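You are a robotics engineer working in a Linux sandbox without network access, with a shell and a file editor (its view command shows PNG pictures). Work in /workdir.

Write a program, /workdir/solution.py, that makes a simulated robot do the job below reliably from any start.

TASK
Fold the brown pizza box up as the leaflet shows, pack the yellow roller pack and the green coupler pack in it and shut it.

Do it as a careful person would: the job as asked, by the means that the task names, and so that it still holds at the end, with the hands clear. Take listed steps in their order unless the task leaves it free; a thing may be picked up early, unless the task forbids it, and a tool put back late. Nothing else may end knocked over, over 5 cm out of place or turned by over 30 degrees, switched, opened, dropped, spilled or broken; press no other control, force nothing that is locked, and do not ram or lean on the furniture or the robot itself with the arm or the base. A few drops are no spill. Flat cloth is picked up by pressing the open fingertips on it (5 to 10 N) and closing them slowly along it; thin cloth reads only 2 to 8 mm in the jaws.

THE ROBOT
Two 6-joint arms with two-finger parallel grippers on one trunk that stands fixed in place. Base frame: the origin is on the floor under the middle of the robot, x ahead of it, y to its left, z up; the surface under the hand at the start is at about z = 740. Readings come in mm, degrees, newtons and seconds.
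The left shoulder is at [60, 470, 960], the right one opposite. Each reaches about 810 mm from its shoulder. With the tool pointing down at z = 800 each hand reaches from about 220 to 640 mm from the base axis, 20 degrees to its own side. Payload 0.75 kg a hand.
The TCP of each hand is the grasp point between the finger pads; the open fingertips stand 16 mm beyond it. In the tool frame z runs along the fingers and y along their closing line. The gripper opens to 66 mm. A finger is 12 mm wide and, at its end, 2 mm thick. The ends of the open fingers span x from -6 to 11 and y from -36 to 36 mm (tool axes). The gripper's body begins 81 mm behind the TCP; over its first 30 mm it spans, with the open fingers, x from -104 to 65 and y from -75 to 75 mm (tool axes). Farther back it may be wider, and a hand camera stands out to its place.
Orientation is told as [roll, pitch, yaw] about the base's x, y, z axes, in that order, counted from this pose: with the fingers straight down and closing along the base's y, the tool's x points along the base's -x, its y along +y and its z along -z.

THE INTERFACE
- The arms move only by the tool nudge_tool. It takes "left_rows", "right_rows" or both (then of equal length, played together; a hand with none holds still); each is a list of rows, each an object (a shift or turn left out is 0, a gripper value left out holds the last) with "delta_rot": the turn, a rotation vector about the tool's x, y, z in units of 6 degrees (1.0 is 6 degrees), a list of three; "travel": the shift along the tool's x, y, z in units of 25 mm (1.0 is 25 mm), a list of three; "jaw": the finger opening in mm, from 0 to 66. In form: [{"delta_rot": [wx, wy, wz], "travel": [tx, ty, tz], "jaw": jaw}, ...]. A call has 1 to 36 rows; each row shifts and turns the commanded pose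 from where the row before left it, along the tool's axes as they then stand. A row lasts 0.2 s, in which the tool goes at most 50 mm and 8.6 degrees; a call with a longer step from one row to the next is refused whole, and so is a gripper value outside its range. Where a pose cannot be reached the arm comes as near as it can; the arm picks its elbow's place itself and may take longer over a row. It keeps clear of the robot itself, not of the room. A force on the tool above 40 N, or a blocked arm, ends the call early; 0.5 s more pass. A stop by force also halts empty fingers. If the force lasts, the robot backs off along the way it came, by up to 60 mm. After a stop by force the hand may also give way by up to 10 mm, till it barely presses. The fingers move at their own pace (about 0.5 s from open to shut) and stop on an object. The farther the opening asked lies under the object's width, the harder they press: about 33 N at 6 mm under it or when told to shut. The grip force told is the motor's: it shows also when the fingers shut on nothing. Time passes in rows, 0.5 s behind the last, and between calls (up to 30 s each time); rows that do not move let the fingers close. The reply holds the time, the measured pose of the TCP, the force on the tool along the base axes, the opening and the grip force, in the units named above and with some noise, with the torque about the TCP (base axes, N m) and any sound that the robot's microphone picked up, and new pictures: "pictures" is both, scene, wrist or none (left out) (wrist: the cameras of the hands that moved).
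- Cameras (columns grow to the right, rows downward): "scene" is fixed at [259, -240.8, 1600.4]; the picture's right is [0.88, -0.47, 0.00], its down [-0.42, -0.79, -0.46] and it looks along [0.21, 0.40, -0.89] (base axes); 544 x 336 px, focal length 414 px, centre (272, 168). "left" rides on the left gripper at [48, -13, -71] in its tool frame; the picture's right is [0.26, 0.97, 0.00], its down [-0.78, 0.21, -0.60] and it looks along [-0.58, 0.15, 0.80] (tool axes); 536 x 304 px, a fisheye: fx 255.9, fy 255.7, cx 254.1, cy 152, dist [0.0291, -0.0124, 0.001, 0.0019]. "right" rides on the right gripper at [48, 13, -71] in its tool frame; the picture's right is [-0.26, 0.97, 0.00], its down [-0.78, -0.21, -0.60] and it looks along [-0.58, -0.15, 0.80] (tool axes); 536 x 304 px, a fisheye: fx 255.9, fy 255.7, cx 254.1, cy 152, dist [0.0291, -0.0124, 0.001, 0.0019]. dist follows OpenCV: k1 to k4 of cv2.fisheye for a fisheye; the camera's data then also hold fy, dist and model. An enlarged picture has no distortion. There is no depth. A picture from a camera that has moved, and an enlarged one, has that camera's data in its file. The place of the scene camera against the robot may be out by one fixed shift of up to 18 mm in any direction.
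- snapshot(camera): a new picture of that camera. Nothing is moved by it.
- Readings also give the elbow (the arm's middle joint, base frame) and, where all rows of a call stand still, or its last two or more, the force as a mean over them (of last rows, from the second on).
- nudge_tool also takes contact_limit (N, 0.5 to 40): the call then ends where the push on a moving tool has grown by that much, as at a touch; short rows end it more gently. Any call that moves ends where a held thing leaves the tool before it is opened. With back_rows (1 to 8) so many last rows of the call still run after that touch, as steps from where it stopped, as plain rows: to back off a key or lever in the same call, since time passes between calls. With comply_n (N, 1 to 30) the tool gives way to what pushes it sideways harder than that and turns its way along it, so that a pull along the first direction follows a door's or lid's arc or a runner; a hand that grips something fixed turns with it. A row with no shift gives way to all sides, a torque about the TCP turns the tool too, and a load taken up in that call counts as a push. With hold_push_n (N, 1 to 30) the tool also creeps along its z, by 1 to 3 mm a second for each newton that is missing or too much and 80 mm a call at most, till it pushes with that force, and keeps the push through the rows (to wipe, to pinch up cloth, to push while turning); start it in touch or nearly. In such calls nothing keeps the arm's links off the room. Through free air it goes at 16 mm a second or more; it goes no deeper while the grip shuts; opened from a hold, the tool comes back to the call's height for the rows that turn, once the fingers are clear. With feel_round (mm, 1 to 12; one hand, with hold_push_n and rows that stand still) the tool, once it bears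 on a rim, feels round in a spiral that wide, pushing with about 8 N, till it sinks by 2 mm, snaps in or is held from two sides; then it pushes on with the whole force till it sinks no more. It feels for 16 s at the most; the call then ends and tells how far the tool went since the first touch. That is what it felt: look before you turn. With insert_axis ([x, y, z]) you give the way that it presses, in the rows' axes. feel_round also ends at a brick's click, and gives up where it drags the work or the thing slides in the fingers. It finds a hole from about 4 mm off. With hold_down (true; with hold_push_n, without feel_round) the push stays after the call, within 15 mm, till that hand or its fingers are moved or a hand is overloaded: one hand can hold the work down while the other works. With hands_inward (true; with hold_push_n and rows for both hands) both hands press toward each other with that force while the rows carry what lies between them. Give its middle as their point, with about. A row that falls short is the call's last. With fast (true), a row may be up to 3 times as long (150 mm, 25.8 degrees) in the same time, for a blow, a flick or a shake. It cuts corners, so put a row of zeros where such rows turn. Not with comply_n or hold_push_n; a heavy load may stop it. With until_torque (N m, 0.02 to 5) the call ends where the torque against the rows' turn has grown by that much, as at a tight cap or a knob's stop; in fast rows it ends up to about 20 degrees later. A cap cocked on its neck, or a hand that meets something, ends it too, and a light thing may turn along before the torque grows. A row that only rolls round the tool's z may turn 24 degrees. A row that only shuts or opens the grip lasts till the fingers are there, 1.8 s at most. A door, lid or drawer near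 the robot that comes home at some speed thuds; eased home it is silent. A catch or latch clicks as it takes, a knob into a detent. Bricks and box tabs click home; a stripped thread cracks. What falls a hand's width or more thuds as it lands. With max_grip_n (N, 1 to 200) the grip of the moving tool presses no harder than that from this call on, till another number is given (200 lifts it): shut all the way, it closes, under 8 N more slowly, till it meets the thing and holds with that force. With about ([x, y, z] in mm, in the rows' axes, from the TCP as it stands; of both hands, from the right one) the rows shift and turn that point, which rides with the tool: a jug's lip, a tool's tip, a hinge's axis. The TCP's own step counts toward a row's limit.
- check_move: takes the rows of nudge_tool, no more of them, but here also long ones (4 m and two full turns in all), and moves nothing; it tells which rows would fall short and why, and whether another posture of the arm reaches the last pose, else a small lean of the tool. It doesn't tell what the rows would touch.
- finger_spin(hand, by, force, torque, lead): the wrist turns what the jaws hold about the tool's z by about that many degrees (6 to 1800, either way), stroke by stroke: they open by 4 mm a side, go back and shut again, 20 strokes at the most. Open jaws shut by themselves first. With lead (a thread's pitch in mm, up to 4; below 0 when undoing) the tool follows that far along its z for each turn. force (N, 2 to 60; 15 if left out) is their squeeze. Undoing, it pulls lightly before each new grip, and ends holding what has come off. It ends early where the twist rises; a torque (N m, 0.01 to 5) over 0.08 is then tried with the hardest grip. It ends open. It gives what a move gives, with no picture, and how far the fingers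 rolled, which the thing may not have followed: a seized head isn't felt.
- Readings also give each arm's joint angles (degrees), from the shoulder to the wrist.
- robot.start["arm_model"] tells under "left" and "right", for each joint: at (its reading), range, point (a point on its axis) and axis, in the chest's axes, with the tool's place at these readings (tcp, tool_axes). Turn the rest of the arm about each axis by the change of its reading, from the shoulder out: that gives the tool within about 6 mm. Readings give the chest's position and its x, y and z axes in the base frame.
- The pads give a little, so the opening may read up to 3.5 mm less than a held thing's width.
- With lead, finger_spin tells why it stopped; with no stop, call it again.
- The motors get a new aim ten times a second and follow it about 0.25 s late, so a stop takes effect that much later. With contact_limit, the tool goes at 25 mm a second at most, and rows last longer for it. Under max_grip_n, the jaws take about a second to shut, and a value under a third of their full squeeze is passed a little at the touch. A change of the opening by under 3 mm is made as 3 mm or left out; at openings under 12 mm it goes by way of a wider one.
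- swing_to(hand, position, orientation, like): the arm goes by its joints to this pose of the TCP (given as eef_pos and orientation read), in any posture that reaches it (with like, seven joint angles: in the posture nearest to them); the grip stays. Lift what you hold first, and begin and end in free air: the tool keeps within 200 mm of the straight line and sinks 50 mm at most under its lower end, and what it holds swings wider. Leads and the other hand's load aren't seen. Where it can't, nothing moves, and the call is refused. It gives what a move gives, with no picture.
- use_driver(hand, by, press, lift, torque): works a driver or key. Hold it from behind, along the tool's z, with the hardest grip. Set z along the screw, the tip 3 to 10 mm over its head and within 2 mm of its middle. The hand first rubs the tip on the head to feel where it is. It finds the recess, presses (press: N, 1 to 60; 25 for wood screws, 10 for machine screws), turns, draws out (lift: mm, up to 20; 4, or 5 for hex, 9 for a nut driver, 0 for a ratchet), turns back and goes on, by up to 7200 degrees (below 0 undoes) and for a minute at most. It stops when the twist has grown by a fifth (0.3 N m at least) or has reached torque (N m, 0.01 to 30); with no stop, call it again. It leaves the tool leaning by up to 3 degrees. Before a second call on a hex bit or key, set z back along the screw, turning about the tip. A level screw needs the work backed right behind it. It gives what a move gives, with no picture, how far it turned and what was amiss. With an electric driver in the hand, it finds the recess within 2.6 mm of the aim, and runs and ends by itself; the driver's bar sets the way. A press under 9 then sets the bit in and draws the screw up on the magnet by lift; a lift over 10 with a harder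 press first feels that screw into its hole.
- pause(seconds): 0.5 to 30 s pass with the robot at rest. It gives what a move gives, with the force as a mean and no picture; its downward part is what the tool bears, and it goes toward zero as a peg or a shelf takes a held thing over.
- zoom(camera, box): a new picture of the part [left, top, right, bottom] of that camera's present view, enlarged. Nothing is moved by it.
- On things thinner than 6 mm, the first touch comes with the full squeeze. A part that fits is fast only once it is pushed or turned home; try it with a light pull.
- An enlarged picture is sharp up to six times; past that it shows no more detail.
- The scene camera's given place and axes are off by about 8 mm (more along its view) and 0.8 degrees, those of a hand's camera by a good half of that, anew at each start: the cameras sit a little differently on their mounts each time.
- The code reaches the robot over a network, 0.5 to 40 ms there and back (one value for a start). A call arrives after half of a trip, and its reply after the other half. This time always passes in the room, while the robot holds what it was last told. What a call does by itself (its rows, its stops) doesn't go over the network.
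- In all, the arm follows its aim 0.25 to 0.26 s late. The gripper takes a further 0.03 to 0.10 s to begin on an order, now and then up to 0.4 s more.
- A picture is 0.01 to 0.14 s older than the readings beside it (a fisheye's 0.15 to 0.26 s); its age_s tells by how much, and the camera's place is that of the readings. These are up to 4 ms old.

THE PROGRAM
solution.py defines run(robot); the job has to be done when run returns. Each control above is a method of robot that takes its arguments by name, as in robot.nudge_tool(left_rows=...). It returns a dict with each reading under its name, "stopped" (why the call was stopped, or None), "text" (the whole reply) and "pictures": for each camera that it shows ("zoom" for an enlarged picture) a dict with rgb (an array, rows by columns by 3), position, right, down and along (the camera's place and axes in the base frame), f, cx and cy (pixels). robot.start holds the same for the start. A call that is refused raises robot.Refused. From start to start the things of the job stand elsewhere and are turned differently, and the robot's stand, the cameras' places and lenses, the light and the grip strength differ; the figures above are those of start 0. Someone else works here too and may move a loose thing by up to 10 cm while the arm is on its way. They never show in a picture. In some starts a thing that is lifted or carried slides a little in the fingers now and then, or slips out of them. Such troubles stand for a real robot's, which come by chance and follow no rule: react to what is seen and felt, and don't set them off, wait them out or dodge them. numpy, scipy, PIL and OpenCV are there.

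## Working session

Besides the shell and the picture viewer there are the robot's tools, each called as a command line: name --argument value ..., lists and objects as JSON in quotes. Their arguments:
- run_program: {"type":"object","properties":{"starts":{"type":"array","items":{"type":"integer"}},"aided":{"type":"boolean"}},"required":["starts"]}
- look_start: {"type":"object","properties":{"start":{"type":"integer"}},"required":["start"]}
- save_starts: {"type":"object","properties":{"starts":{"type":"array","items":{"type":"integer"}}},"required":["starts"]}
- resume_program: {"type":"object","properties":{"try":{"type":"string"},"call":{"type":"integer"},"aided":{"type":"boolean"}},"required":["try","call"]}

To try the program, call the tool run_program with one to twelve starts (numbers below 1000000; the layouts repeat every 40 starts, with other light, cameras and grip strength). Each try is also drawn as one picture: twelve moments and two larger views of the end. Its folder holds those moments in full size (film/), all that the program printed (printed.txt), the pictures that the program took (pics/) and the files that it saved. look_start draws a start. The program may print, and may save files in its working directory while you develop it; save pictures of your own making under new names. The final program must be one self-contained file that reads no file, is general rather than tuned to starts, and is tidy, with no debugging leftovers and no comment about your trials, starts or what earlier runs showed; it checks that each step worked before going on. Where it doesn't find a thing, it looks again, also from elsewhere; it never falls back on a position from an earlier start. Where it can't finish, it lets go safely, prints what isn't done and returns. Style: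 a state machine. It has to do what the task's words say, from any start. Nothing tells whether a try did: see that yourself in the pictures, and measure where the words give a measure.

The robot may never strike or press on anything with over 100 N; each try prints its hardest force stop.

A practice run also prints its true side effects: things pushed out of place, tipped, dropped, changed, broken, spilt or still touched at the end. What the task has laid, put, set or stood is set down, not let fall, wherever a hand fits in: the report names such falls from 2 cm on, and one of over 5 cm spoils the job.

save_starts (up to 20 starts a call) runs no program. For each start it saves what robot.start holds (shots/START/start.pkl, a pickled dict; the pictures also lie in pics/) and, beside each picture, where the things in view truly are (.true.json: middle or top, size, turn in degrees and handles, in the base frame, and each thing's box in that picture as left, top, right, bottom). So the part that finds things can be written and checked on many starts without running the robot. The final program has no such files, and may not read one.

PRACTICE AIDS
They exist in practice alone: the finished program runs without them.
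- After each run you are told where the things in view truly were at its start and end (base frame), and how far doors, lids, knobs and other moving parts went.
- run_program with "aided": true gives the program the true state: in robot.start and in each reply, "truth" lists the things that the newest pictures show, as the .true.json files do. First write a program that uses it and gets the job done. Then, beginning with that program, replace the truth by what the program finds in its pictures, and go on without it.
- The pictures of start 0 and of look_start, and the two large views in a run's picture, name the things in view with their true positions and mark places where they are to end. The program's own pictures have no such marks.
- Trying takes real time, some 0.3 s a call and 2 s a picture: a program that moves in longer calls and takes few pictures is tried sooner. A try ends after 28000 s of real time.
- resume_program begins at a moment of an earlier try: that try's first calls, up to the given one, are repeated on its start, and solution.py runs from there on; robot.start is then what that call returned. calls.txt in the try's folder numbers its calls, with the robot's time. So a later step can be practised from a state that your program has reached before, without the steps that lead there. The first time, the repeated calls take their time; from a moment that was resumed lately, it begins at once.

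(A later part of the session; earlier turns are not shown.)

```bash
cd /workdir && cat src/g_room.py src/h_plan.py
```

```text
# ---------------------------------------------------------------- the room

def carried(frames, points):
    """Points of the box frame in each of many frames."""
    return np.asarray(points) @ frames[:, :3, :3].swapaxes(1, 2) + frames[:, None, :3, 3]


class Room:
    """Where the table is and how high things stand on it, on a grid, as the hands' cameras saw it."""

    CELL, CLOTH = 5.0, 60.0
    GRID = np.moveaxis(np.mgrid[140:860:CELL, -600:760:CELL], 0, -1)
    LEAFLET_WIDTH, LEAFLET_TOP, LEAFLET_LEAN = 420.0, 275.0, 24.0

    def __init__(self, box, views):
        x, y = np.moveaxis(self.GRID, -1, 0)
        card = np.zeros(x.shape, np.uint8)
        for outline in box.outlines():
            cv2.fillPoly(card, [np.round((outline[:, 1::-1] - self.GRID[0, 0, ::-1]) / self.CELL).astype(np.int32)], 1)
        bare = self.grown(card, 10) == 0
        colour = self.mosaic(views, bare & (self.grown(card, 60) > 0))
        red, green, blue = np.moveaxis(colour / colour.max(axis=-1, keepdims=True), -1, 0)
        warmth, purple = red - blue, (red + blue) / 2 - green
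        things = cv2.morphologyEx(np.uint8(bare & (np.hypot(warmth, purple) > 0.2)), cv2.MORPH_OPEN, np.ones((3, 3)))
        clear = bare & (self.grown(things, 10) == 0)
        floor = np.ma.masked_array((warmth > 0.05) | (colour.max(axis=-1) < 0.4), ~clear)
        near = x[:36, 0][floor[:36, 80:210].mean(axis=1).filled(0) > 0.5].max(initial=LEDGE)
        left = y[0, 200:][floor[28:60, 200:].mean(axis=0).filled(0) > 0.5].min(initial=y.max())
        self.table = (x > near + 10) & (y < left - 10)
        cloth = cv2.morphologyEx(np.float32(self.table * (purple > 0.12) * self.CLOTH), cv2.MORPH_OPEN, np.ones((3, 3)))
        self.cloth = self.GRID[cloth > 0]
        self.snag = self.GRID[(cloth > 0) & (self.grown(card, 10) > 0)]     # where the cloth lies on or at the card
        solid = np.float32(np.maximum(things * self.table * (purple <= 0.12) * 28, self.leaflet(colour.min(axis=-1), clear)))
        self.heights = {margin: self.grown(np.maximum(solid, cloth), margin) for margin in (5, 20)}
        self.heights[0] = np.maximum(solid, -self.grown(-self.grown(cloth, 10), 25))
        self.debug = colour, warmth, floor, near, left

    def grown(self, grid, margin):
        size = 2 * round(margin / self.CELL) + 1
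        return cv2.dilate(grid, cv2.getStructuringElement(cv2.MORPH_ELLIPSE, (size, size)))

    def mosaic(self, views, grey):
        """The table's plane in the median colours of all views, each balanced so that some cells are a grey of 1."""
        plane, layers = np.dstack([self.GRID, np.full(grey.shape, TABLE)]), []
        for view in views:
            pixels, local = view.project(plane), unit(apply(invert(view.pose), plane))
            seen = (sample(view.usable, pixels) > 0.99) & (local[..., 2] > 0.3)
            if (seen & grey).sum() > 200:
                colour = sample(view.rgb, pixels) + 2
                layers.append(np.ma.masked_array(colour / np.median(colour[seen & grey], axis=0), np.dstack([~seen] * 3)))
        return np.ma.median(np.ma.stack(layers), axis=0).filled(1.0).astype(np.float32)

    def leaflet(self, whiteness, clear):
        """The heights of the leaflet, which leans back from the best line between grey table and white paper."""
        rise = np.clip((np.roll(whiteness, -2, axis=0) - np.roll(whiteness, 2, axis=0)) / 0.25, -0.5, 1)
        rise = np.float32(rise * np.roll(clear, 2, axis=0) * np.roll(clear, -2, axis=0) * (np.roll(whiteness, -2, axis=0) > 1))
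        feet, along = np.mgrid[420:800:2.5, -400:600:self.CELL]
        best = (0.25,)
        for slant in np.arange(-24, 24.1, 1):
            points = np.dstack([feet - along * sin(slant), along * cos(slant)])
            line = sample(rise, ((points - self.GRID[0, 0]) / self.CELL + 0.5)[..., ::-1])
            score = cv2.blur(line, (int(self.LEAFLET_WIDTH / self.CELL), 3), borderType=cv2.BORDER_CONSTANT)
            at = np.unravel_index(score.argmax(), score.shape)
            best = max(best, (score[at], slant, *points[at]))
        self.found = best
        if len(best) == 1:
            return 0
        behind, aside = np.moveaxis((self.GRID - best[2:]) @ turn(Z, best[1])[:2, :2], -1, 0)
        heights = np.minimum(8 + behind * cos(self.LEAFLET_LEAN) / sin(self.LEAFLET_LEAN), self.LEAFLET_TOP)
        return heights * (behind > 0) * (abs(aside) < self.LEAFLET_WIDTH / 2 + 20)

    def at(self, grid, points):
        cells = np.clip((points[..., :2] - self.GRID[0, 0]) / self.CELL + 0.5, 0, np.array(grid.shape) - 1).astype(int)
        return grid[cells[..., 0], cells[..., 1]]

    def hits(self, points, margin):
        """How many of each set of points come within a margin of something."""
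        x, z = points[..., 0], points[..., 2] - TABLE
        ledge = (x < LEDGE + margin) & (z > 10) & (z < LEDGE_TOP + margin)
        return (ledge | (np.maximum(z, 1) < self.at(self.heights[margin], points))).sum(axis=-1)

    def crowding(self, points):
        """A cost for each set of points, for coming near something."""
        costs = 12.0 * (self.hits(points, 20) > 0)
        for margin, cost in ((5, 37.0), (0, np.inf)):
            near = np.flatnonzero(costs)
            costs[near[self.hits(points[near], margin) > 0]] = cost
        return costs


# ---------------------------------------------------------------- planning

def frames_of(places):
    x, y, yaw = np.reshape(places, (-1, 3)).T
    frames = np.tile(shift(z=TABLE), (len(x), 1, 1))
    frames[:, :2] = np.moveaxis([[cos(yaw), -sin(yaw), 0 * x, x], [sin(yaw), cos(yaw), 0 * x, y]], -1, 0)
    return frames


class Planner:
    """Chooses where the box is to lie for a step, which hand works and how, and how the other hand holds the box."""

    COARSE = block(np.arange(270, 501, 12), np.arange(0, 271, 18), np.arange(-36, 37, 9))
    FINE = block(np.arange(270, 501, 6), np.arange(-27, 271, 9), np.arange(-45, 46, 4.5))

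    def __init__(self, arms, room):
        self.arms, self.room = arms, room

    def other(self, arm):
        return self.arms[arm is self.arms[0]]

    def rate_move(self, arm, move, frames):
        """The cost of a move for an arm, with the box in each of some frames."""
        costs = arm.strain(frames[:, None] @ move.poses) + move.cost
        able = np.flatnonzero(np.isfinite(costs))
        if len(able):
            costs += move.crowding
        if len(able) and np.isfinite(move.crowding):
            costs[able] += self.room.crowding(carried(frames[able], move.points[move.points[:, 2] < 280]))
            if len(move.footing):
                costs[~self.room.at(self.room.table, carried(frames, move.footing)).all(axis=1)] = np.inf
        return np.max([costs] + [self.rate_move(arm, later, frames) for later in move.later], axis=0)

    def rate(self, arm, moves, frames):
        return np.array([self.rate_move(arm, move, frames) for move in moves]).reshape(len(moves), len(frames)).T

    @staticmethod
    def pairing(work, hold, side):
        """The cost of a move and a hold together; side is 1 if the left hand works."""
        pose, gap, _ = hold.keys[-1]
        wrists = work.poses[:, :3, 3] - HAND * work.poses[:, :3, 2]
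        crossing = (side * (wrists - apply(pose, -HAND * Z))[:, 1]).min()
        if crossing < 20:
            return np.inf
        points = apply(invert(pose), np.vstack([work.points] + [
            shape.cloud[np.isin(FACE_OWNER, work.touches)][::3] for _, _, shape in work.checks[2:]]))
        apart = min(from_body(points).min(), from_fingers(points, gap).min())
        lever = abs(np.cross(work.pushes[0] - hold.spot, work.pushes[1])[2]) if work.pushes else 0.0
        return max(0, 35 - apart) + max(0, 120 - crossing) / 8 + lever / 8 if apart > 12 and lever < 125 else np.inf

    def places(self, box, grid):
        """Where the box may be taken in a straight line, cheapest first, and the cost of taking it there."""
        def hits(places):
            return self.room.hits(carried(frames_of(places), outline), 0)

        outline = box.folded({name: max(0, box[name]) for name in CREASES}).skeleton[::2]
        places = grid[self.room.at(self.room.table, carried(frames_of(grid), FINE_OUTLINES[0][::3])).all(axis=1)]
        places = np.vstack([part[hits(part) == 0] for part in np.array_split(places, 20)])
        for share in (0.25, 0.5, 0.75):
            places = places[hits(box.place + share * (places - box.place)) <= hits([box.place]) + 1]
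        costs = (10 + np.linalg.norm((places - box.place) * (1, 1, 3), axis=1) / 20 + abs(places[:, 2]) / 12
                 + np.minimum(self.room.crowding(carried(frames_of(places), box.skeleton[::2])), 50) / 2)
        order = np.argsort(costs)
        return np.vstack([box.place, places[order]]), np.r_[abs(box["yaw"]) / 12, costs[order]]

    def plan(self, box, works, holds, patience=0.0, arms=None):
        """The best place (None for the present one), arm, move and hold; patience favours the present place."""
        best, pairs = (np.inf,), {}
        for grid in (self.COARSE, self.FINE):
            places, detours = self.places(box, grid)
            detours[1:] += patience
            for chunk, arm in product(np.split(np.arange(len(places)), range(1, len(places), 200)), arms or self.arms):
                if len(chunk) and detours[chunk[0]] < best[0]:
                    best = self.improve(best, arm, works, holds, places[chunk], detours[chunk], pairs)
            if best[0] < 65:
                break
        note("plan", box, best)
        if not np.isfinite(best[0]):
            raise Failure("the hands cannot reach it")
        return (None if np.allclose(best[1], box.place) else best[1], *best[2:])

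    def improve(self, best, arm, works, holds, places, detours, pairs):
        """The better of a plan and the best one for an arm at some places."""
        frames = frames_of(places)
        work_costs = self.rate(arm, works, frames) + detours[:, None]
        hopeful = work_costs.min(axis=1) < best[0]
        if not hopeful.any():
            return best
        hold_costs = self.rate(self.other(arm), holds, frames[hopeful]) if holds else np.zeros((hopeful.sum(), 1))
        totals = work_costs[hopeful, :, None] + hold_costs[:, None, :]
        bounds = totals.min(axis=0)
        for w, h in zip(*np.unravel_index(np.argsort(bounds, axis=None), bounds.shape)):
            if bounds[w, h] >= best[0]:
                break
            if (arm, w, h) not in pairs:
                pairs[arm, w, h] = self.pairing(works[w], holds[h], -arm.side) if holds else 0.0
            if bounds[w, h] + pairs[arm, w, h] < best[0]:
                place = places[hopeful][totals[:, w, h].argmin()]
                best = (bounds[w, h] + pairs[arm, w, h], place, arm, works[w], holds[h] if holds else None)
        return best

    def shifting(self, box, place, arms):
        """How to take the box to a place, or part of the way: the arm, its grip or prop, and the places on the way."""
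        moves = [move for side, _ in SIDES if box[side + " wall"] > 65 for move in Carry.wall(box, side)]
        for candidates, share in product((moves, Prop.on_floor(box)), (1, 0.7, 0.45)):
            places = box.place + np.outer(np.linspace(0, share, 4), place - box.place)
            frames = frames_of(places)
            costs = np.array([self.rate(arm, candidates, frames).max(axis=0) for arm in arms])
            if candidates is not moves:
                heading = frames[0, :3, :3].T @ unit((frames[-1] - frames[0])[:3, 3])
                costs += [np.linalg.norm(prop.spot) / 30 + 6 * abs(heading @ prop.poses[1, :3, 1]) for prop in candidates]
            if np.isfinite(costs).any():
                a, k = np.unravel_index(costs.argmin(), costs.shape)
                return arms[a], candidates[k], places
        raise Failure("the box cannot be taken to where the hands reach it")

    def freeing(self, box, pinner):
        """The prop with which an arm pins the cloth that is caught on the blank, and where to pull the blank to."""
        cloth, snag = (np.c_[cells, np.full(len(cells), TABLE + 2)] for cells in (self.room.cloth, self.room.snag))
        props = Prop.on_cloth(box, apply(invert(box.frame()), cloth), apply(invert(box.frame()), snag.mean(axis=0)))
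        costs = self.rate(pinner, props, frames_of([box.place]))[0]
        places = self.places(box, box.place + [(75 * cos(a), 75 * sin(a), 0) for a in range(0, 360, 15)])[0][1:]
        if not np.isfinite(costs).any() or not len(places):
            raise Failure("the blank cannot be drawn out of the cloth")
        gaps = [distances(cloth, outline).min() for outline in carried(frames_of(places), box.skeleton)]
        return props[costs.argmin()], places[np.argmax(gaps + np.minimum(places[:, 0] - 330, 0) / 3)]

    def fetching(self, box, pack):
        """The arm that takes a pack best, and the ways to set it down that go with its possible grips."""
        picks = [Fetch.pick(box, pack, *choice) for choice in product((0, -12, 12, -24, 24, -34, 34), (-1, 1))]
        costs, arm = min(((self.rate(arm, picks, frames_of([box.place]))[0], arm) for arm in self.arms),
                         key=lambda item: item[0].min())
        puts = []
        for pick, cost in zip(picks, costs):
            for put in Fetch.puts(box, pack, *pick.choice):
                put.cost += cost
                puts.append(put)
        return arm, puts

    def clearance(self, arm, box, path, gap):
        """How near a hand comes to the box, the other arm and the room along a path of joint angles."""
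        other, limbs = self.other(arm), self.other(arm).limbs()[:30]
        things = np.vstack([apply(box.frame(), box.cloud[box.cloud[:, 2] > 6]), apply(other.goal(), hand_points(other.jaw))])
        least = np.inf
        for pose in map(arm.forward, path):
            points, hand = apply(invert(pose), things), apply(pose, hand_points(gap))
            least = min(least, from_body(points).min(), from_fingers(points, gap).min(),
                        from_body(apply(invert(pose), limbs[:, :3])).min() - 35)
            if self.room.hits(hand[hand[:, 2] > TABLE + 32], 5) or hand[:, 2].min() < TABLE + 5:
                least = min(least, 0.0)
        return least

    def route(self, arm, box, pose, gap):
        """The lowest way for a hand to a pose that keeps clear of everything."""
        end, rest = arm.inverse(pose), arm.inverse(arm.rest)
        if not np.isfinite(end).all():
            raise Failure(f"the {arm.name} hand cannot reach far enough")
        widest, tried = max(gap, arm.jaw), []
        wanted = min(25.0, self.clearance(arm, box, [arm.aim, end], widest) - 2)
        for stops, height in product(([end], [rest, end]), (100, 160, 230, 300)):
            path = [q for a, b in zip([arm.aim, *stops], stops) for q in arm.route(a, b, height)]
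            if np.isfinite(path).all():
                tried.append((self.clearance(arm, box, path, widest), path))
                if tried[-1][0] >= wanted:
                    break
        if not tried:
            raise Failure(f"the {arm.name} hand finds no way")
        note("route", arm, wanted, tried)
        return max(tried, key=lambda item: item[0])[1]
```

```bash
cd /workdir && cat src/j_job.py
```

```text
# ---------------------------------------------------------------- the job

def note(*words):
    pass


class Job(Hands):
    """The state machine: each state does one step of the leaflet, and what is seen after it picks the next state."""

    TRIES = 7
    STAGES = ("finding the blank", "raising the side walls and their ears", "rolling the front wall over",
              "folding the lid's wings and flap", "packing the packs", "shutting the lid")

    def __init__(self, robot):
        super().__init__(robot)
        self.packed, self.tries = [], Counter()

    def next_state(self):
        """The stage that the job is in, and the state to go to with what it works on; None when all is done."""
        def short(kind, least):
            return [name for name in CREASES if name.endswith(kind) and box[name] < least]

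        box = self.box
        if self.planner is None:
            return 0, self.prepare
        if len(self.planner.room.snag) and self.tries[0, self.free_blank] < 3:
            return 0, self.free_blank
        if box["inner"] < 80:
            if short("wall", 83):
                return 1, self.raise_wall, *short("wall", 83)
            if short("ear", 70):
                return 1, self.fold_ear, *short("ear", 70)
            return 2, self.raise_front if box["front"] < 40 else self.curl_front
        if not self.link.clicks:
            return 2, self.seat_tabs if self.tries[2, self.seat_tabs] < self.tries[2, self.curl_front] else self.curl_front
        if box.slope() > 170:
            return None
        if short("wing", 85) and not short("wing", 52):
            return 3, self.press_wing, *short("wing", 85)
        if box.slope() < 40:
            return 3, self.raise_lid
        if short("wing", 52):
            return 3, self.bend_wing, *short("wing", 52)
        if box["flap"] < 50:
            return 3, self.bend_flap
        for name in Pack.SIZES:
            if name not in self.packed:
                return 4, self.stow, name
        return 5, self.shut_lid

    def run(self):
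        while (state := self.next_state()) is not None:
            stage, action, *names = state
            self.tries[state] += 1
            if self.tries[state] > self.TRIES:
                print("Not done:", ", ".join(self.STAGES[stage:]))
                return
            note("state", self, state)
            try:
                action(*names)
            except Failure as trouble:
                print(f"While {self.STAGES[stage]}: {trouble}")
                note("trouble", self, trouble)
                self.recover()
        print("The box is folded, packed and shut.")

    def recover(self):
        """Bring both hands to rest, and see where the box is."""
        if self.planner is not None:
            for arm in self.arms:
                with suppress(Failure):
                    self.withdraw(arm)
            self.look()

    # ------------------------------------------------------------ the states

    def find_blank(self):
        """The flat blank's rough place: from the scene camera, else from the hands."""
        anywhere = Box().placed(380, 110, 0)
        box, score = find_box([self.sight.overview()], anywhere, 250, 46)
        if score < 0.3:
            box, score = find_box([self.sight.from_hand(arm) for arm in self.arms], anywhere, 250, 46)
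        if score < 0.3:
            raise Failure("the blank is nowhere to be seen")
        return box

    def prepare(self):
        """Find the blank, calibrate the arms and cameras on it, and map the table around it."""
        for arm in self.arms:
            arm.go(arm.rest, 270)
            arm.anchor(arm.rest)
        rough = self.find_blank()
        shots = {arm.name: self.sight.survey(arm, rough) for arm in self.arms}
        if self.find_blank().distance(rough) > 14:
            raise Failure("the blank was moved while the hands looked at it")
        self.box, agreeing = self.sight.calibrate(rough, shots)
        fitting = [self.sight.align(name, self.box) for name in self.sight.lenses]
        note("prepared", self, agreeing, fitting, shots)
        if agreeing < 6 or min(fitting) < 30:
            raise Failure("the pictures of the blank do not agree")
        for name in self.sight.lenses:
            self.sight.note_backdrop(name, self.box)
        self.planner = Planner(self.arms, Room(self.box, [view for arm in self.arms for _, view in shots[arm.name]]))

    def free_blank(self):
        """Pin down the cloth that lies at the blank and draw the blank away; then the table is mapped anew."""
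        left, right = self.arms
        pin, place = self.planner.freeing(self.box, left)
        if self.hover(left, pin):
            self.press(left, pin, 15)
            self.relocate(place, [right])
            self.withdraw(left)
        self.planner = None

    def raise_wall(self, *names):
        works = [move for name in names for move in Lift.wall(self.box, name, 156 if self.box[name] < 60 else 164)]
        self.step(works, Prop.on_floor(self.box), self.lift)

    def fold_ear(self, *names):
        works = [move for name in names for move in Carry.ear(self.box, name, 148 if self.box[name] < 50 else 155)]
        self.step(works, Prop.on_floor(self.box), self.carry)

    def raise_front(self):
        self.step(Lift.front(self.box), Prop.on_floor(self.box), self.lift)

    def curl_front(self):
        self.step(Curl.all(self.box), Prop.on_floor(self.box), self.curl)

    def seat_tabs(self):
        """Press on the top of the double wall, so that its tabs click home."""
        arm, prop, _ = self.arrange([Prop.on_wall(self.box, *choice) for choice in product((0, 12, 24), (-1, 1))], [])
        if self.hover(arm, prop):
            self.press(arm, prop, 25)
            self.link.call("pause", seconds=1)
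            self.withdraw(arm)
            if self.link.clicks:
                self.box = Curl.locked(self.box)
            self.look()

    def raise_lid(self):
        self.step(Lift.lid(self.box), Prop.all(self.box), self.lift)

    def bend_wing(self, *names):
        works = [move for name in names for move in Carry.wing(self.box, name, 125)]
        self.step(works, Prop.all(self.box), self.carry, ("back", "lid"))

    def press_wing(self, *names):
        works = [move for name in names for move in Squeeze.all(self.box, name, 161 if self.box[name] < 78 else 167)]
        self.step(works, Prop.all(self.box), self.squeeze, ("back", "lid"))

    def bend_flap(self):
        self.step(Carry.flap(self.box, 115), Prop.all(self.box), self.carry, ("back", "lid"))

    def stow(self, name):
        """Find a pack, take it and set it down in the box."""
        pack = self.search(name)
        arm, puts = self.planner.fetching(self.box, pack)
        _, put, _ = self.arrange(puts, [], [arm])
        pack = self.pick(arm, pack, put.choice)
        self.look()
        pack = self.put(arm, pack, put)
        self.withdraw(arm)
        self.look()
        if pack.lies_in(self.box):
            self.packed.append(name)

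    def shut_lid(self):
        self.step(Shut.all(self.box), Tuck.holds(self.box), self.shut)


def run(robot):
    Job(robot).run()
```

```bash
cd /workdir && cat src/i_hands.py
```

```text
# ---------------------------------------------------------------- doing

class Hands:
    """The two hands at work on the box, and what is known of the box."""

    def __init__(self, robot):
        self.link = Link(robot)
        self.arms = self.link.arms
        self.sight = Sight(self.link, self.arms)
        self.planner = self.box = None
        self.done = []      # the moves made so far; another one is preferred where a step has to be repeated

    # ------------------------------------------------------------ looking

    def look(self, outcomes=(), creases=(), reach=110):
        """Bring the box's place up to date, and some creases, which are either as they were or as in an outcome."""
        guesses = [*outcomes, self.box]
        points = np.vstack([outline for box in guesses for outline in box.outlines()])
        cameras = ["scene"] + [arm.name for arm in self.arms if arm.resting()]
        views = [self.sight.close_up(name, points, 10) for name in cameras]
        if reach:
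            guesses += [find_box(views, box, reach, 20)[0] for box in guesses]
        creeping = dict.fromkeys(("back", "lid"), 2.0) if self.box.slope() > 15 else {}
        before = self.box
        seen, fitting = track(guesses, {"x": 3.0, "y": 3.0, "yaw": 1.5, **creeping, **dict.fromkeys(creases, 9.0)}, views)
        self.box = seen if len(views) == 3 or creases else self.box.placed(*seen.place)
        note("look", self, views, fitting, before, outcomes[0] if outcomes else None, creases, reach)

    # ------------------------------------------------------------ coming and going

    def way(self, move):
        return [(self.box.frame() @ pose, gap) for pose, gap, _ in move.keys]

    def toward(self, direction):
        """A direction of the box frame in the base frame."""
        return np.asarray(direction, float) @ self.box.frame()[:3, :3].T

    def travel(self, arm, pose, gap=OPEN):
        arm.travel(self.planner.route(arm, self.box, pose, gap), gap)

    def hover(self, arm, move):
        """Take a hand to a move's first key; tells whether the box is still where it was."""
        before = self.box
        self.travel(arm, *self.way(move)[0])
        self.look()
        if self.box.distance(before) < 12:
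            self.box = before
            return True
        self.park(arm)
        self.look()
        return False

    def come(self, arm, move):
        """Take a hand to a move's second key."""
        self.travel(arm, *self.way(move)[0])
        self.play(arm, move, 1, 1, mm=14)
        arm.settle(2.0)

    def park(self, arm):
        if not arm.resting():
            self.travel(arm, arm.rest)
        arm.anchor(arm.command if arm.known else arm.rest)

    def withdraw(self, arm):
        """Let go of whatever a hand holds or presses on, draw it back along its fingers and park it."""
        if arm.resting():
            return None if arm.known else self.park(arm)
        if arm.jaw < 1 and arm.gap() > 35:
            with suppress(Failure):
                arm.move(shift(z=TABLE + 6 - apply(arm.goal(), tip())[2]) @ arm.goal(), mm=5, contact_limit=10)
        with suppress(Failure):
            arm.move(arm.goal(), max_grip_n=200)
        with suppress(Failure):
            if arm.jaw < 30:
                arm.grip(max(34, arm.gap() + 9))
        with suppress(Failure):
            start = shift(z=10) @ arm.goal()
            backs = [start @ shift(z=-back) for back in (0, 20, 40, 60)]
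            arm.move([pose for pose in backs if np.isfinite(arm.inverse(pose)).all()], mm=15)
        self.park(arm)

    def nudge(self, arm, by):
        """Stop pushing, and move a hand by a step of the box frame."""
        arm.move(arm.goal())
        arm.move(shift(*self.toward(by)) @ arm.goal())

    def play(self, arm, move, first, last, push=(0, 0, 0), **options):
        """Go through a move's keys from one to another, with one push or one for each key of the move."""
        way, push = self.way(move), np.broadcast_to(push, (len(move.keys), 3))
        numbers = np.linspace(first, last, abs(last - first) + 1).round().astype(int)
        arm.move([way[k] for k in numbers], push=push[numbers], **options)
        note("play", self, arm, move, last)

    def insist(self, arm, move, most, at, stride=4, dwell=5, waits=0, **options):
        """Go through a move's keys and dwell at the last, pushing as much more as it takes to keep up with them.

        Where the fingertip falls far behind on the way, the keys wait for it, so many times at the most.
        """
        def push(key):
            return self.toward(move.forces[key] + more * move.onward[key])

        def adapt(key):
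            onward = self.toward(move.onward[key])
            return np.clip(more + 0.7 * (arm.lag(at) @ onward) / (onward @ arm.softness(at) @ onward), -3, most)

        way, more = self.way(move), 0.0
        last, ends = len(way) - 1, np.array([apply(pose, tip(at)) for pose, _ in way])
        for start in [*range(2, last + 1, stride)] + [last] * dwell:
            part = range(start, min(last + 1, start + stride))
            arm.move([way[k] for k in part], push=[push(k) for k in part], at=at, rest=2 * (start == last), **options)
            note("insist", self, arm, move, part[-1], more)
            while waits and part[-1] < last and arm.lag(at) @ self.toward(move.onward[start]) > 10:
                reached = 2 + np.linalg.norm(ends[2:] - apply(arm.pose(), tip(at)), axis=1).argmin()
                more, waits = adapt(reached), waits - 1
                arm.drag = np.tanh((arm.aim - arm.joints()) / 0.3)
                arm.move([arm.goal()] * 2, push=push(reached), at=at, rest=1)
                note("wait", self, arm, move, reached, more)
            more = adapt(part[-1])

    # ------------------------------------------------------------ holding and moving the box

    def press(self, arm, prop, push):
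        """Put a hovering hand's fingertips down and press; returns the shift to where they meet the card."""
        level = arm.touch_down(self.way(prop)[1][0], 8)
        arm.bear_down(push)
        note("pressed", self, arm, level[2, 3])
        return level

    def clasp(self, arm, move):
        """Shut the jaws on the panel that they stand astride."""
        arm.move((self.way(move)[2][0], 34.0), mm=6, rest=1)
        arm.grip(0, rows=6)
        note("gripped", self, arm)
        if not 0.8 < arm.gap() < 8:
            raise Failure(f"the jaws missed the {move.touches[0]}")

    def relocate(self, place, arms=None):
        """Take the box toward a place: by a side wall if one stands, else by sliding it under the fingertips."""
        arm, move, places = self.planner.shifting(self.box, place, arms or self.arms)
        note("shift", self, arm, move, places)
        if not self.hover(arm, move):
            return
        way = [frame @ move.keys[-1][0] for frame in frames_of([self.box.place, *places[1:]])]
        if isinstance(move, Prop):
            level, run = self.press(arm, move, 15), (way[-1] - way[0])[:3, 3]
            arm.move(list(level @ way), mm=8, degrees=2.5, push=15 * (0.5 * run / max(10, np.linalg.norm(run)) - Z), rest=1)
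        else:
            self.play(arm, move, 1, 1, mm=14)
            arm.settle(2.0)
            self.clasp(arm, move)
            arm.move([shift(z=2) @ pose for pose in way] + way[-1:], mm=10, degrees=3, rest=1)
            arm.settle(2.0)
        note("shifted", self, arm)
        self.box = self.box.placed(*places[-1])
        self.withdraw(arm)
        self.look()

    def arrange(self, works, holds, arms=None):
        """Get the box to where one of some moves can be done, with the holder over it: the arm, move and hold."""
        for patience in range(0, 64, 8):
            place, arm, work, hold = self.planner.plan(self.box, works, holds, patience, arms)
            if place is not None:
                self.relocate(place)
            elif hold is None or self.hover(self.planner.other(arm), hold):
                return arm, work, hold
        raise Failure("the box does not get to where the hands reach it")

    def step(self, works, holds, act, creases=()):
        """Do one of some moves while the other hand holds the box, and look at what came of it."""
        for work in works:
            work.cost += 8 * sum(map(work.resembles, self.done))
        arm, work, hold = self.arrange(works, holds)
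        holder = self.planner.other(arm)
        self.done.append(work)
        try:
            self.press(holder, hold, hold.push)
            self.look(reach=0)
            arm.holder = holder
            act(arm, work, *hold.later)
        finally:
            arm.holder = None
            self.withdraw(arm)
            self.withdraw(holder)
            outcomes = work.outcomes(self.box) if work.creases else []
            changed = [name for name in CREASES if outcomes and outcomes[0][name] != self.box[name]]
            self.look(outcomes, list(dict.fromkeys((*work.creases, *creases, *changed))))

    # ------------------------------------------------------------ folding

    def catch(self, arm, move):
        """Put the fingertip on the table, push it against the edge and rock it in under."""
        at, inward = move.flip * OPEN / 2, self.toward(-move.outward)
        self.travel(arm, *self.way(move)[0])
        level = arm.touch_down(self.way(move)[1][0], 6, at)
        note("down", self, arm, level[2, 3])
        rocking = list(level @ self.box.frame() @ move.rocking)
        arm.move(rocking[0], mm=2, push=9 * inward - 5 * Z, at=at, rest=1)
        arm.move(rocking[1:3], degrees=2.5, push=11 * inward - 4 * Z, at=at)
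        note("rock", self, arm)
        given = np.clip(-arm.lag(at) @ inward, -2, 7) * inward
        self.box = self.box.placed(*self.box.place + given)
        arm.move(shift(*given) @ rocking[3], degrees=2.5, push=11 * inward - 3 * Z, at=at)
        arm.move(shift(*given) @ rocking[4], mm=1.5, push=9 * inward, at=at)
        note("up", self, arm)

    def lift(self, arm, move):
        """Raise a panel from below, hold it beyond its place, and follow it back as it springs."""
        (self.catch if move.lying else self.come)(arm, move)
        self.insist(arm, move, 12, move.flip * OPEN / 2, waits=4, mm=6)
        rest = sum(move.outcome(self.box)[name] for name in move.creases) - 5
        angles = [sum(box[name] for name in move.creases) for _, _, box in move.keys]
        key = max([2] + [k for k, angle in enumerate(angles) if angle < rest])
        self.play(arm, move, len(angles) - 1, key, mm=12, degrees=6)
        along = self.toward(move.outcome(self.box).local[move.creases[-1]][:3, :3] @ move.outward)
        arm.move(shift(*45 * along) @ arm.goal(), mm=12)

    def carry(self, arm, move):
        """Grip a panel, hold it beyond its place and bring it back."""
        self.come(arm, move)
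        self.clasp(arm, move)
        self.play(arm, move, 2, move.peak, mm=12, degrees=6)
        self.link.call("pause", seconds=4)
        note("dwelt", self, arm)
        self.play(arm, move, move.peak + 1, len(move.keys) - 1, mm=12, degrees=6)

    def curl(self, arm, move):
        """Roll the inner wall over the ears, shut the jaws on the double wall and draw its tabs down into the floor."""
        def astride(gap, roll, depth=0.0):
            return self.box.frame() @ tool_at(outer - depth * Z, move.attitude(roll), move.flip * gap / 2)

        clicks, (pose, width, _) = self.link.clicks, move.keys[-1]
        outer = np.r_[apply(pose, tip(move.flip * width / 2))[:2], 10.0]
        self.come(arm, move)
        self.insist(arm, move, 12, -move.flip * OPEN / 4, stride=2, dwell=2, mm=7)
        for gap, roll, jaw in ((27, 6, 23), (23, 3, 17), (18, 0, 12), (13, -3, 5), (9.7, -3, 0), (9.7, 0, 0)):
            arm.move((astride(gap, roll), jaw), rest=1)
            note("closing", self, arm)
        arm.grip(0, rows=5, max_grip_n=7)
        for depth, push in ((2, 5), (4, 10), (5, 15)):
            arm.move(astride(9.7, 0, depth), push=-push * Z, rest=1)
            note("drag", self, arm)
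        arm.move(arm.goal(), rest=2, max_grip_n=200)
        arm.grip(30)
        if self.link.clicks > clicks:
            self.box, move.creases = move.locked(self.box), ()
        else:
            self.play(arm, move, len(move.keys) - 1, len(move.keys) // 2)

    def squeeze(self, arm, move):
        """Pin the lid on the table and press a wing down onto it for a while."""
        last, at = len(move.keys) - 1, -move.flip * OPEN / 3
        self.come(arm, move)
        self.play(arm, move, 2, move.pinned, push=-2 * Z, at=at, mm=12)
        self.play(arm, move, move.pinned, move.pinned, push=-12 * Z, at=at, rest=2)
        self.play(arm, move, move.pinned + 1, last, push=-15 * Z, at=at, rest=2, degrees=3)
        self.link.call("pause", seconds=4)
        note("dwelt", self, arm)
        self.play(arm, move, last, move.pinned, push=-12 * Z, at=at, degrees=6)
        self.play(arm, move, move.pinned, 1, mm=14)

    def shut(self, arm, move, tuck):
        """One hand pushes the lid over and home; the holder lets go half way, and steers the flap in."""
        def push(start, end, most, dwell):
            self.insist(arm, move.leg(start, end), most, move.at, stride=2, dwell=dwell, mm=5)

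        tucker, last, inward = self.planner.other(arm), len(tuck.keys) - 1, self.toward(4 * Y)
        self.come(arm, move)
        self.insist(arm, move, 3, move.at, dwell=1, mm=8)
        arm.holder = None
        self.nudge(tucker, (0, -25, 12))
        self.play(tucker, tuck, 0, 0, mm=14)
        tucker.settle(1.5)
        push(48, 67, 3, 1)
        self.play(tucker, tuck, 1, last - 2, push=np.outer(np.linspace(0, 1, last + 1), inward), mm=5, rest=1)
        for key, start in ((last - 1, 67), (last, 71)):
            self.play(tucker, tuck, key, key, push=inward, mm=5)
            push(start, start + 4, 4, 0)
        push(75, 79, 4, 1)
        self.nudge(tucker, (0, -45, 15))
        push(79, 89, 9, 3)
        self.nudge(arm, (0, 6, 4))

    # ------------------------------------------------------------ packing

    def pack_view(self, name, arm=None):
        view = self.sight.from_hand(arm) if arm else self.sight.overview()
        view.pick_out(name, self.sight.greys[arm.name if arm else "scene"])
        return view

    def search(self, name):
        """A pack's rough place: from the cameras at rest, else from over the table."""
        views = [self.pack_view(name, arm) for arm in (None, *self.arms)]
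        left, right = self.arms
        pack, score = find_pack(views, name, np.array([400.0, -60.0]), 370)
        for arm, y in ((right, -230), (right, -340), (right, -60), (left, 150)):
            if score < 0.3:
                for pose in self.sight.lookouts(y):
                    self.travel(arm, pose)
                    views.append(self.pack_view(name, arm))
                self.park(arm)
                pack, score = find_pack(views, name, np.array([400.0, -60.0]), 370)
        note("search", self, pack, score, views)
        if score < 0.1:
            raise Failure(f"the {name} is nowhere to be seen")
        return pack

    def inspect(self, arm, pack):
        """A pack's place as the hand over it sees it."""
        views = [self.pack_view(pack.name, arm)]
        found = find_pack(views, pack.name, pack.place[:2], 120)[0]
        fits = [fit_pack(guess, views) for guess in (pack, found, Pack(pack.name, found.place + (0, 0, 90, 0)))]
        seen, share = fits[np.argmax([share for _, share in fits] + np.array([0.05, 0, 0]))]
        seen.place[2] -= 180 * round((seen.place[2] - pack.place[2]) / 180)
        note("inspect", self, seen, share, views)
        if share < 0.2:
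            raise Failure(f"the {pack.name} is not under the hand")
        return seen

    def pick(self, arm, pack, choice):
        """Come down over a pack, looking again at each stop, and grip it lightly; returns its place."""
        key = 0
        for _ in range(6):
            move = Fetch.pick(self.box, pack, *choice)
            if not np.isfinite(self.planner.rate_move(arm, move, frames_of([self.box.place]))):
                raise Failure(f"the {pack.name} has to be taken another way")
            if key == 0:
                self.travel(arm, *self.way(move)[0])
            else:
                self.play(arm, move, 2, 2, mm=14, rest=1)
                arm.settle(1.5)
            if key == 1:
                break
            before, pack = pack, self.inspect(arm, pack)
            key = 0 if np.linalg.norm((pack.place - before.place)[:3]) > 30 else 1 if key else 2
        else:
            raise Failure(f"the {pack.name} does not lie still")
        self.play(arm, move, 1, 1, mm=8, rest=1)
        arm.grip(0, rows=7, max_grip_n=10)
        note("gripped", self, arm)
        if abs(arm.gap() - pack.width) > 7:
            raise Failure(f"the jaws missed the {pack.name}")
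        return pack

    def put(self, arm, pack, move):
        """Carry a gripped pack low over what lies between, and set it down in the box; returns its place."""
        end = self.box.frame() @ move.frame
        target = np.array([*end[:2, 3], np.arctan2(end[1, 0], end[0, 0]) / RAD, end[2, 3]])
        target[2] -= 360 * round((target[2] - pack.place[2]) / 360)
        card, way = apply(self.box.frame(), self.box.cloud), []
        for share in steps(0, 1, 20 / max(20, np.linalg.norm((target - pack.place)[:3]))):
            x, y, yaw, _ = pack.place + share * (target - pack.place)
            below = card[np.hypot(card[:, 0] - x, card[:, 1] - y) < 72, 2].max(initial=TABLE + 26)
            way.append(frame_at(x, y, yaw, max(below, TABLE + 26) + 12) @ move.grasp)
        arm.move(way + [shift(z=24) @ end @ move.grasp], mm=14, rest=1)
        if abs(arm.gap() - pack.width) > 7:
            raise Failure(f"the {pack.name} slipped out of the jaws")
        arm.settle(1.5)
        arm.move(shift(z=-1) @ end @ move.grasp, mm=5, rest=2)
        note("set", self, arm)
        arm.grip(move.keys[0][1], max_grip_n=200)
        self.play(arm, move, 0, 0, mm=12)
        arm.grip(OPEN)
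        return self.inspect(arm, Pack(pack.name, target))
```

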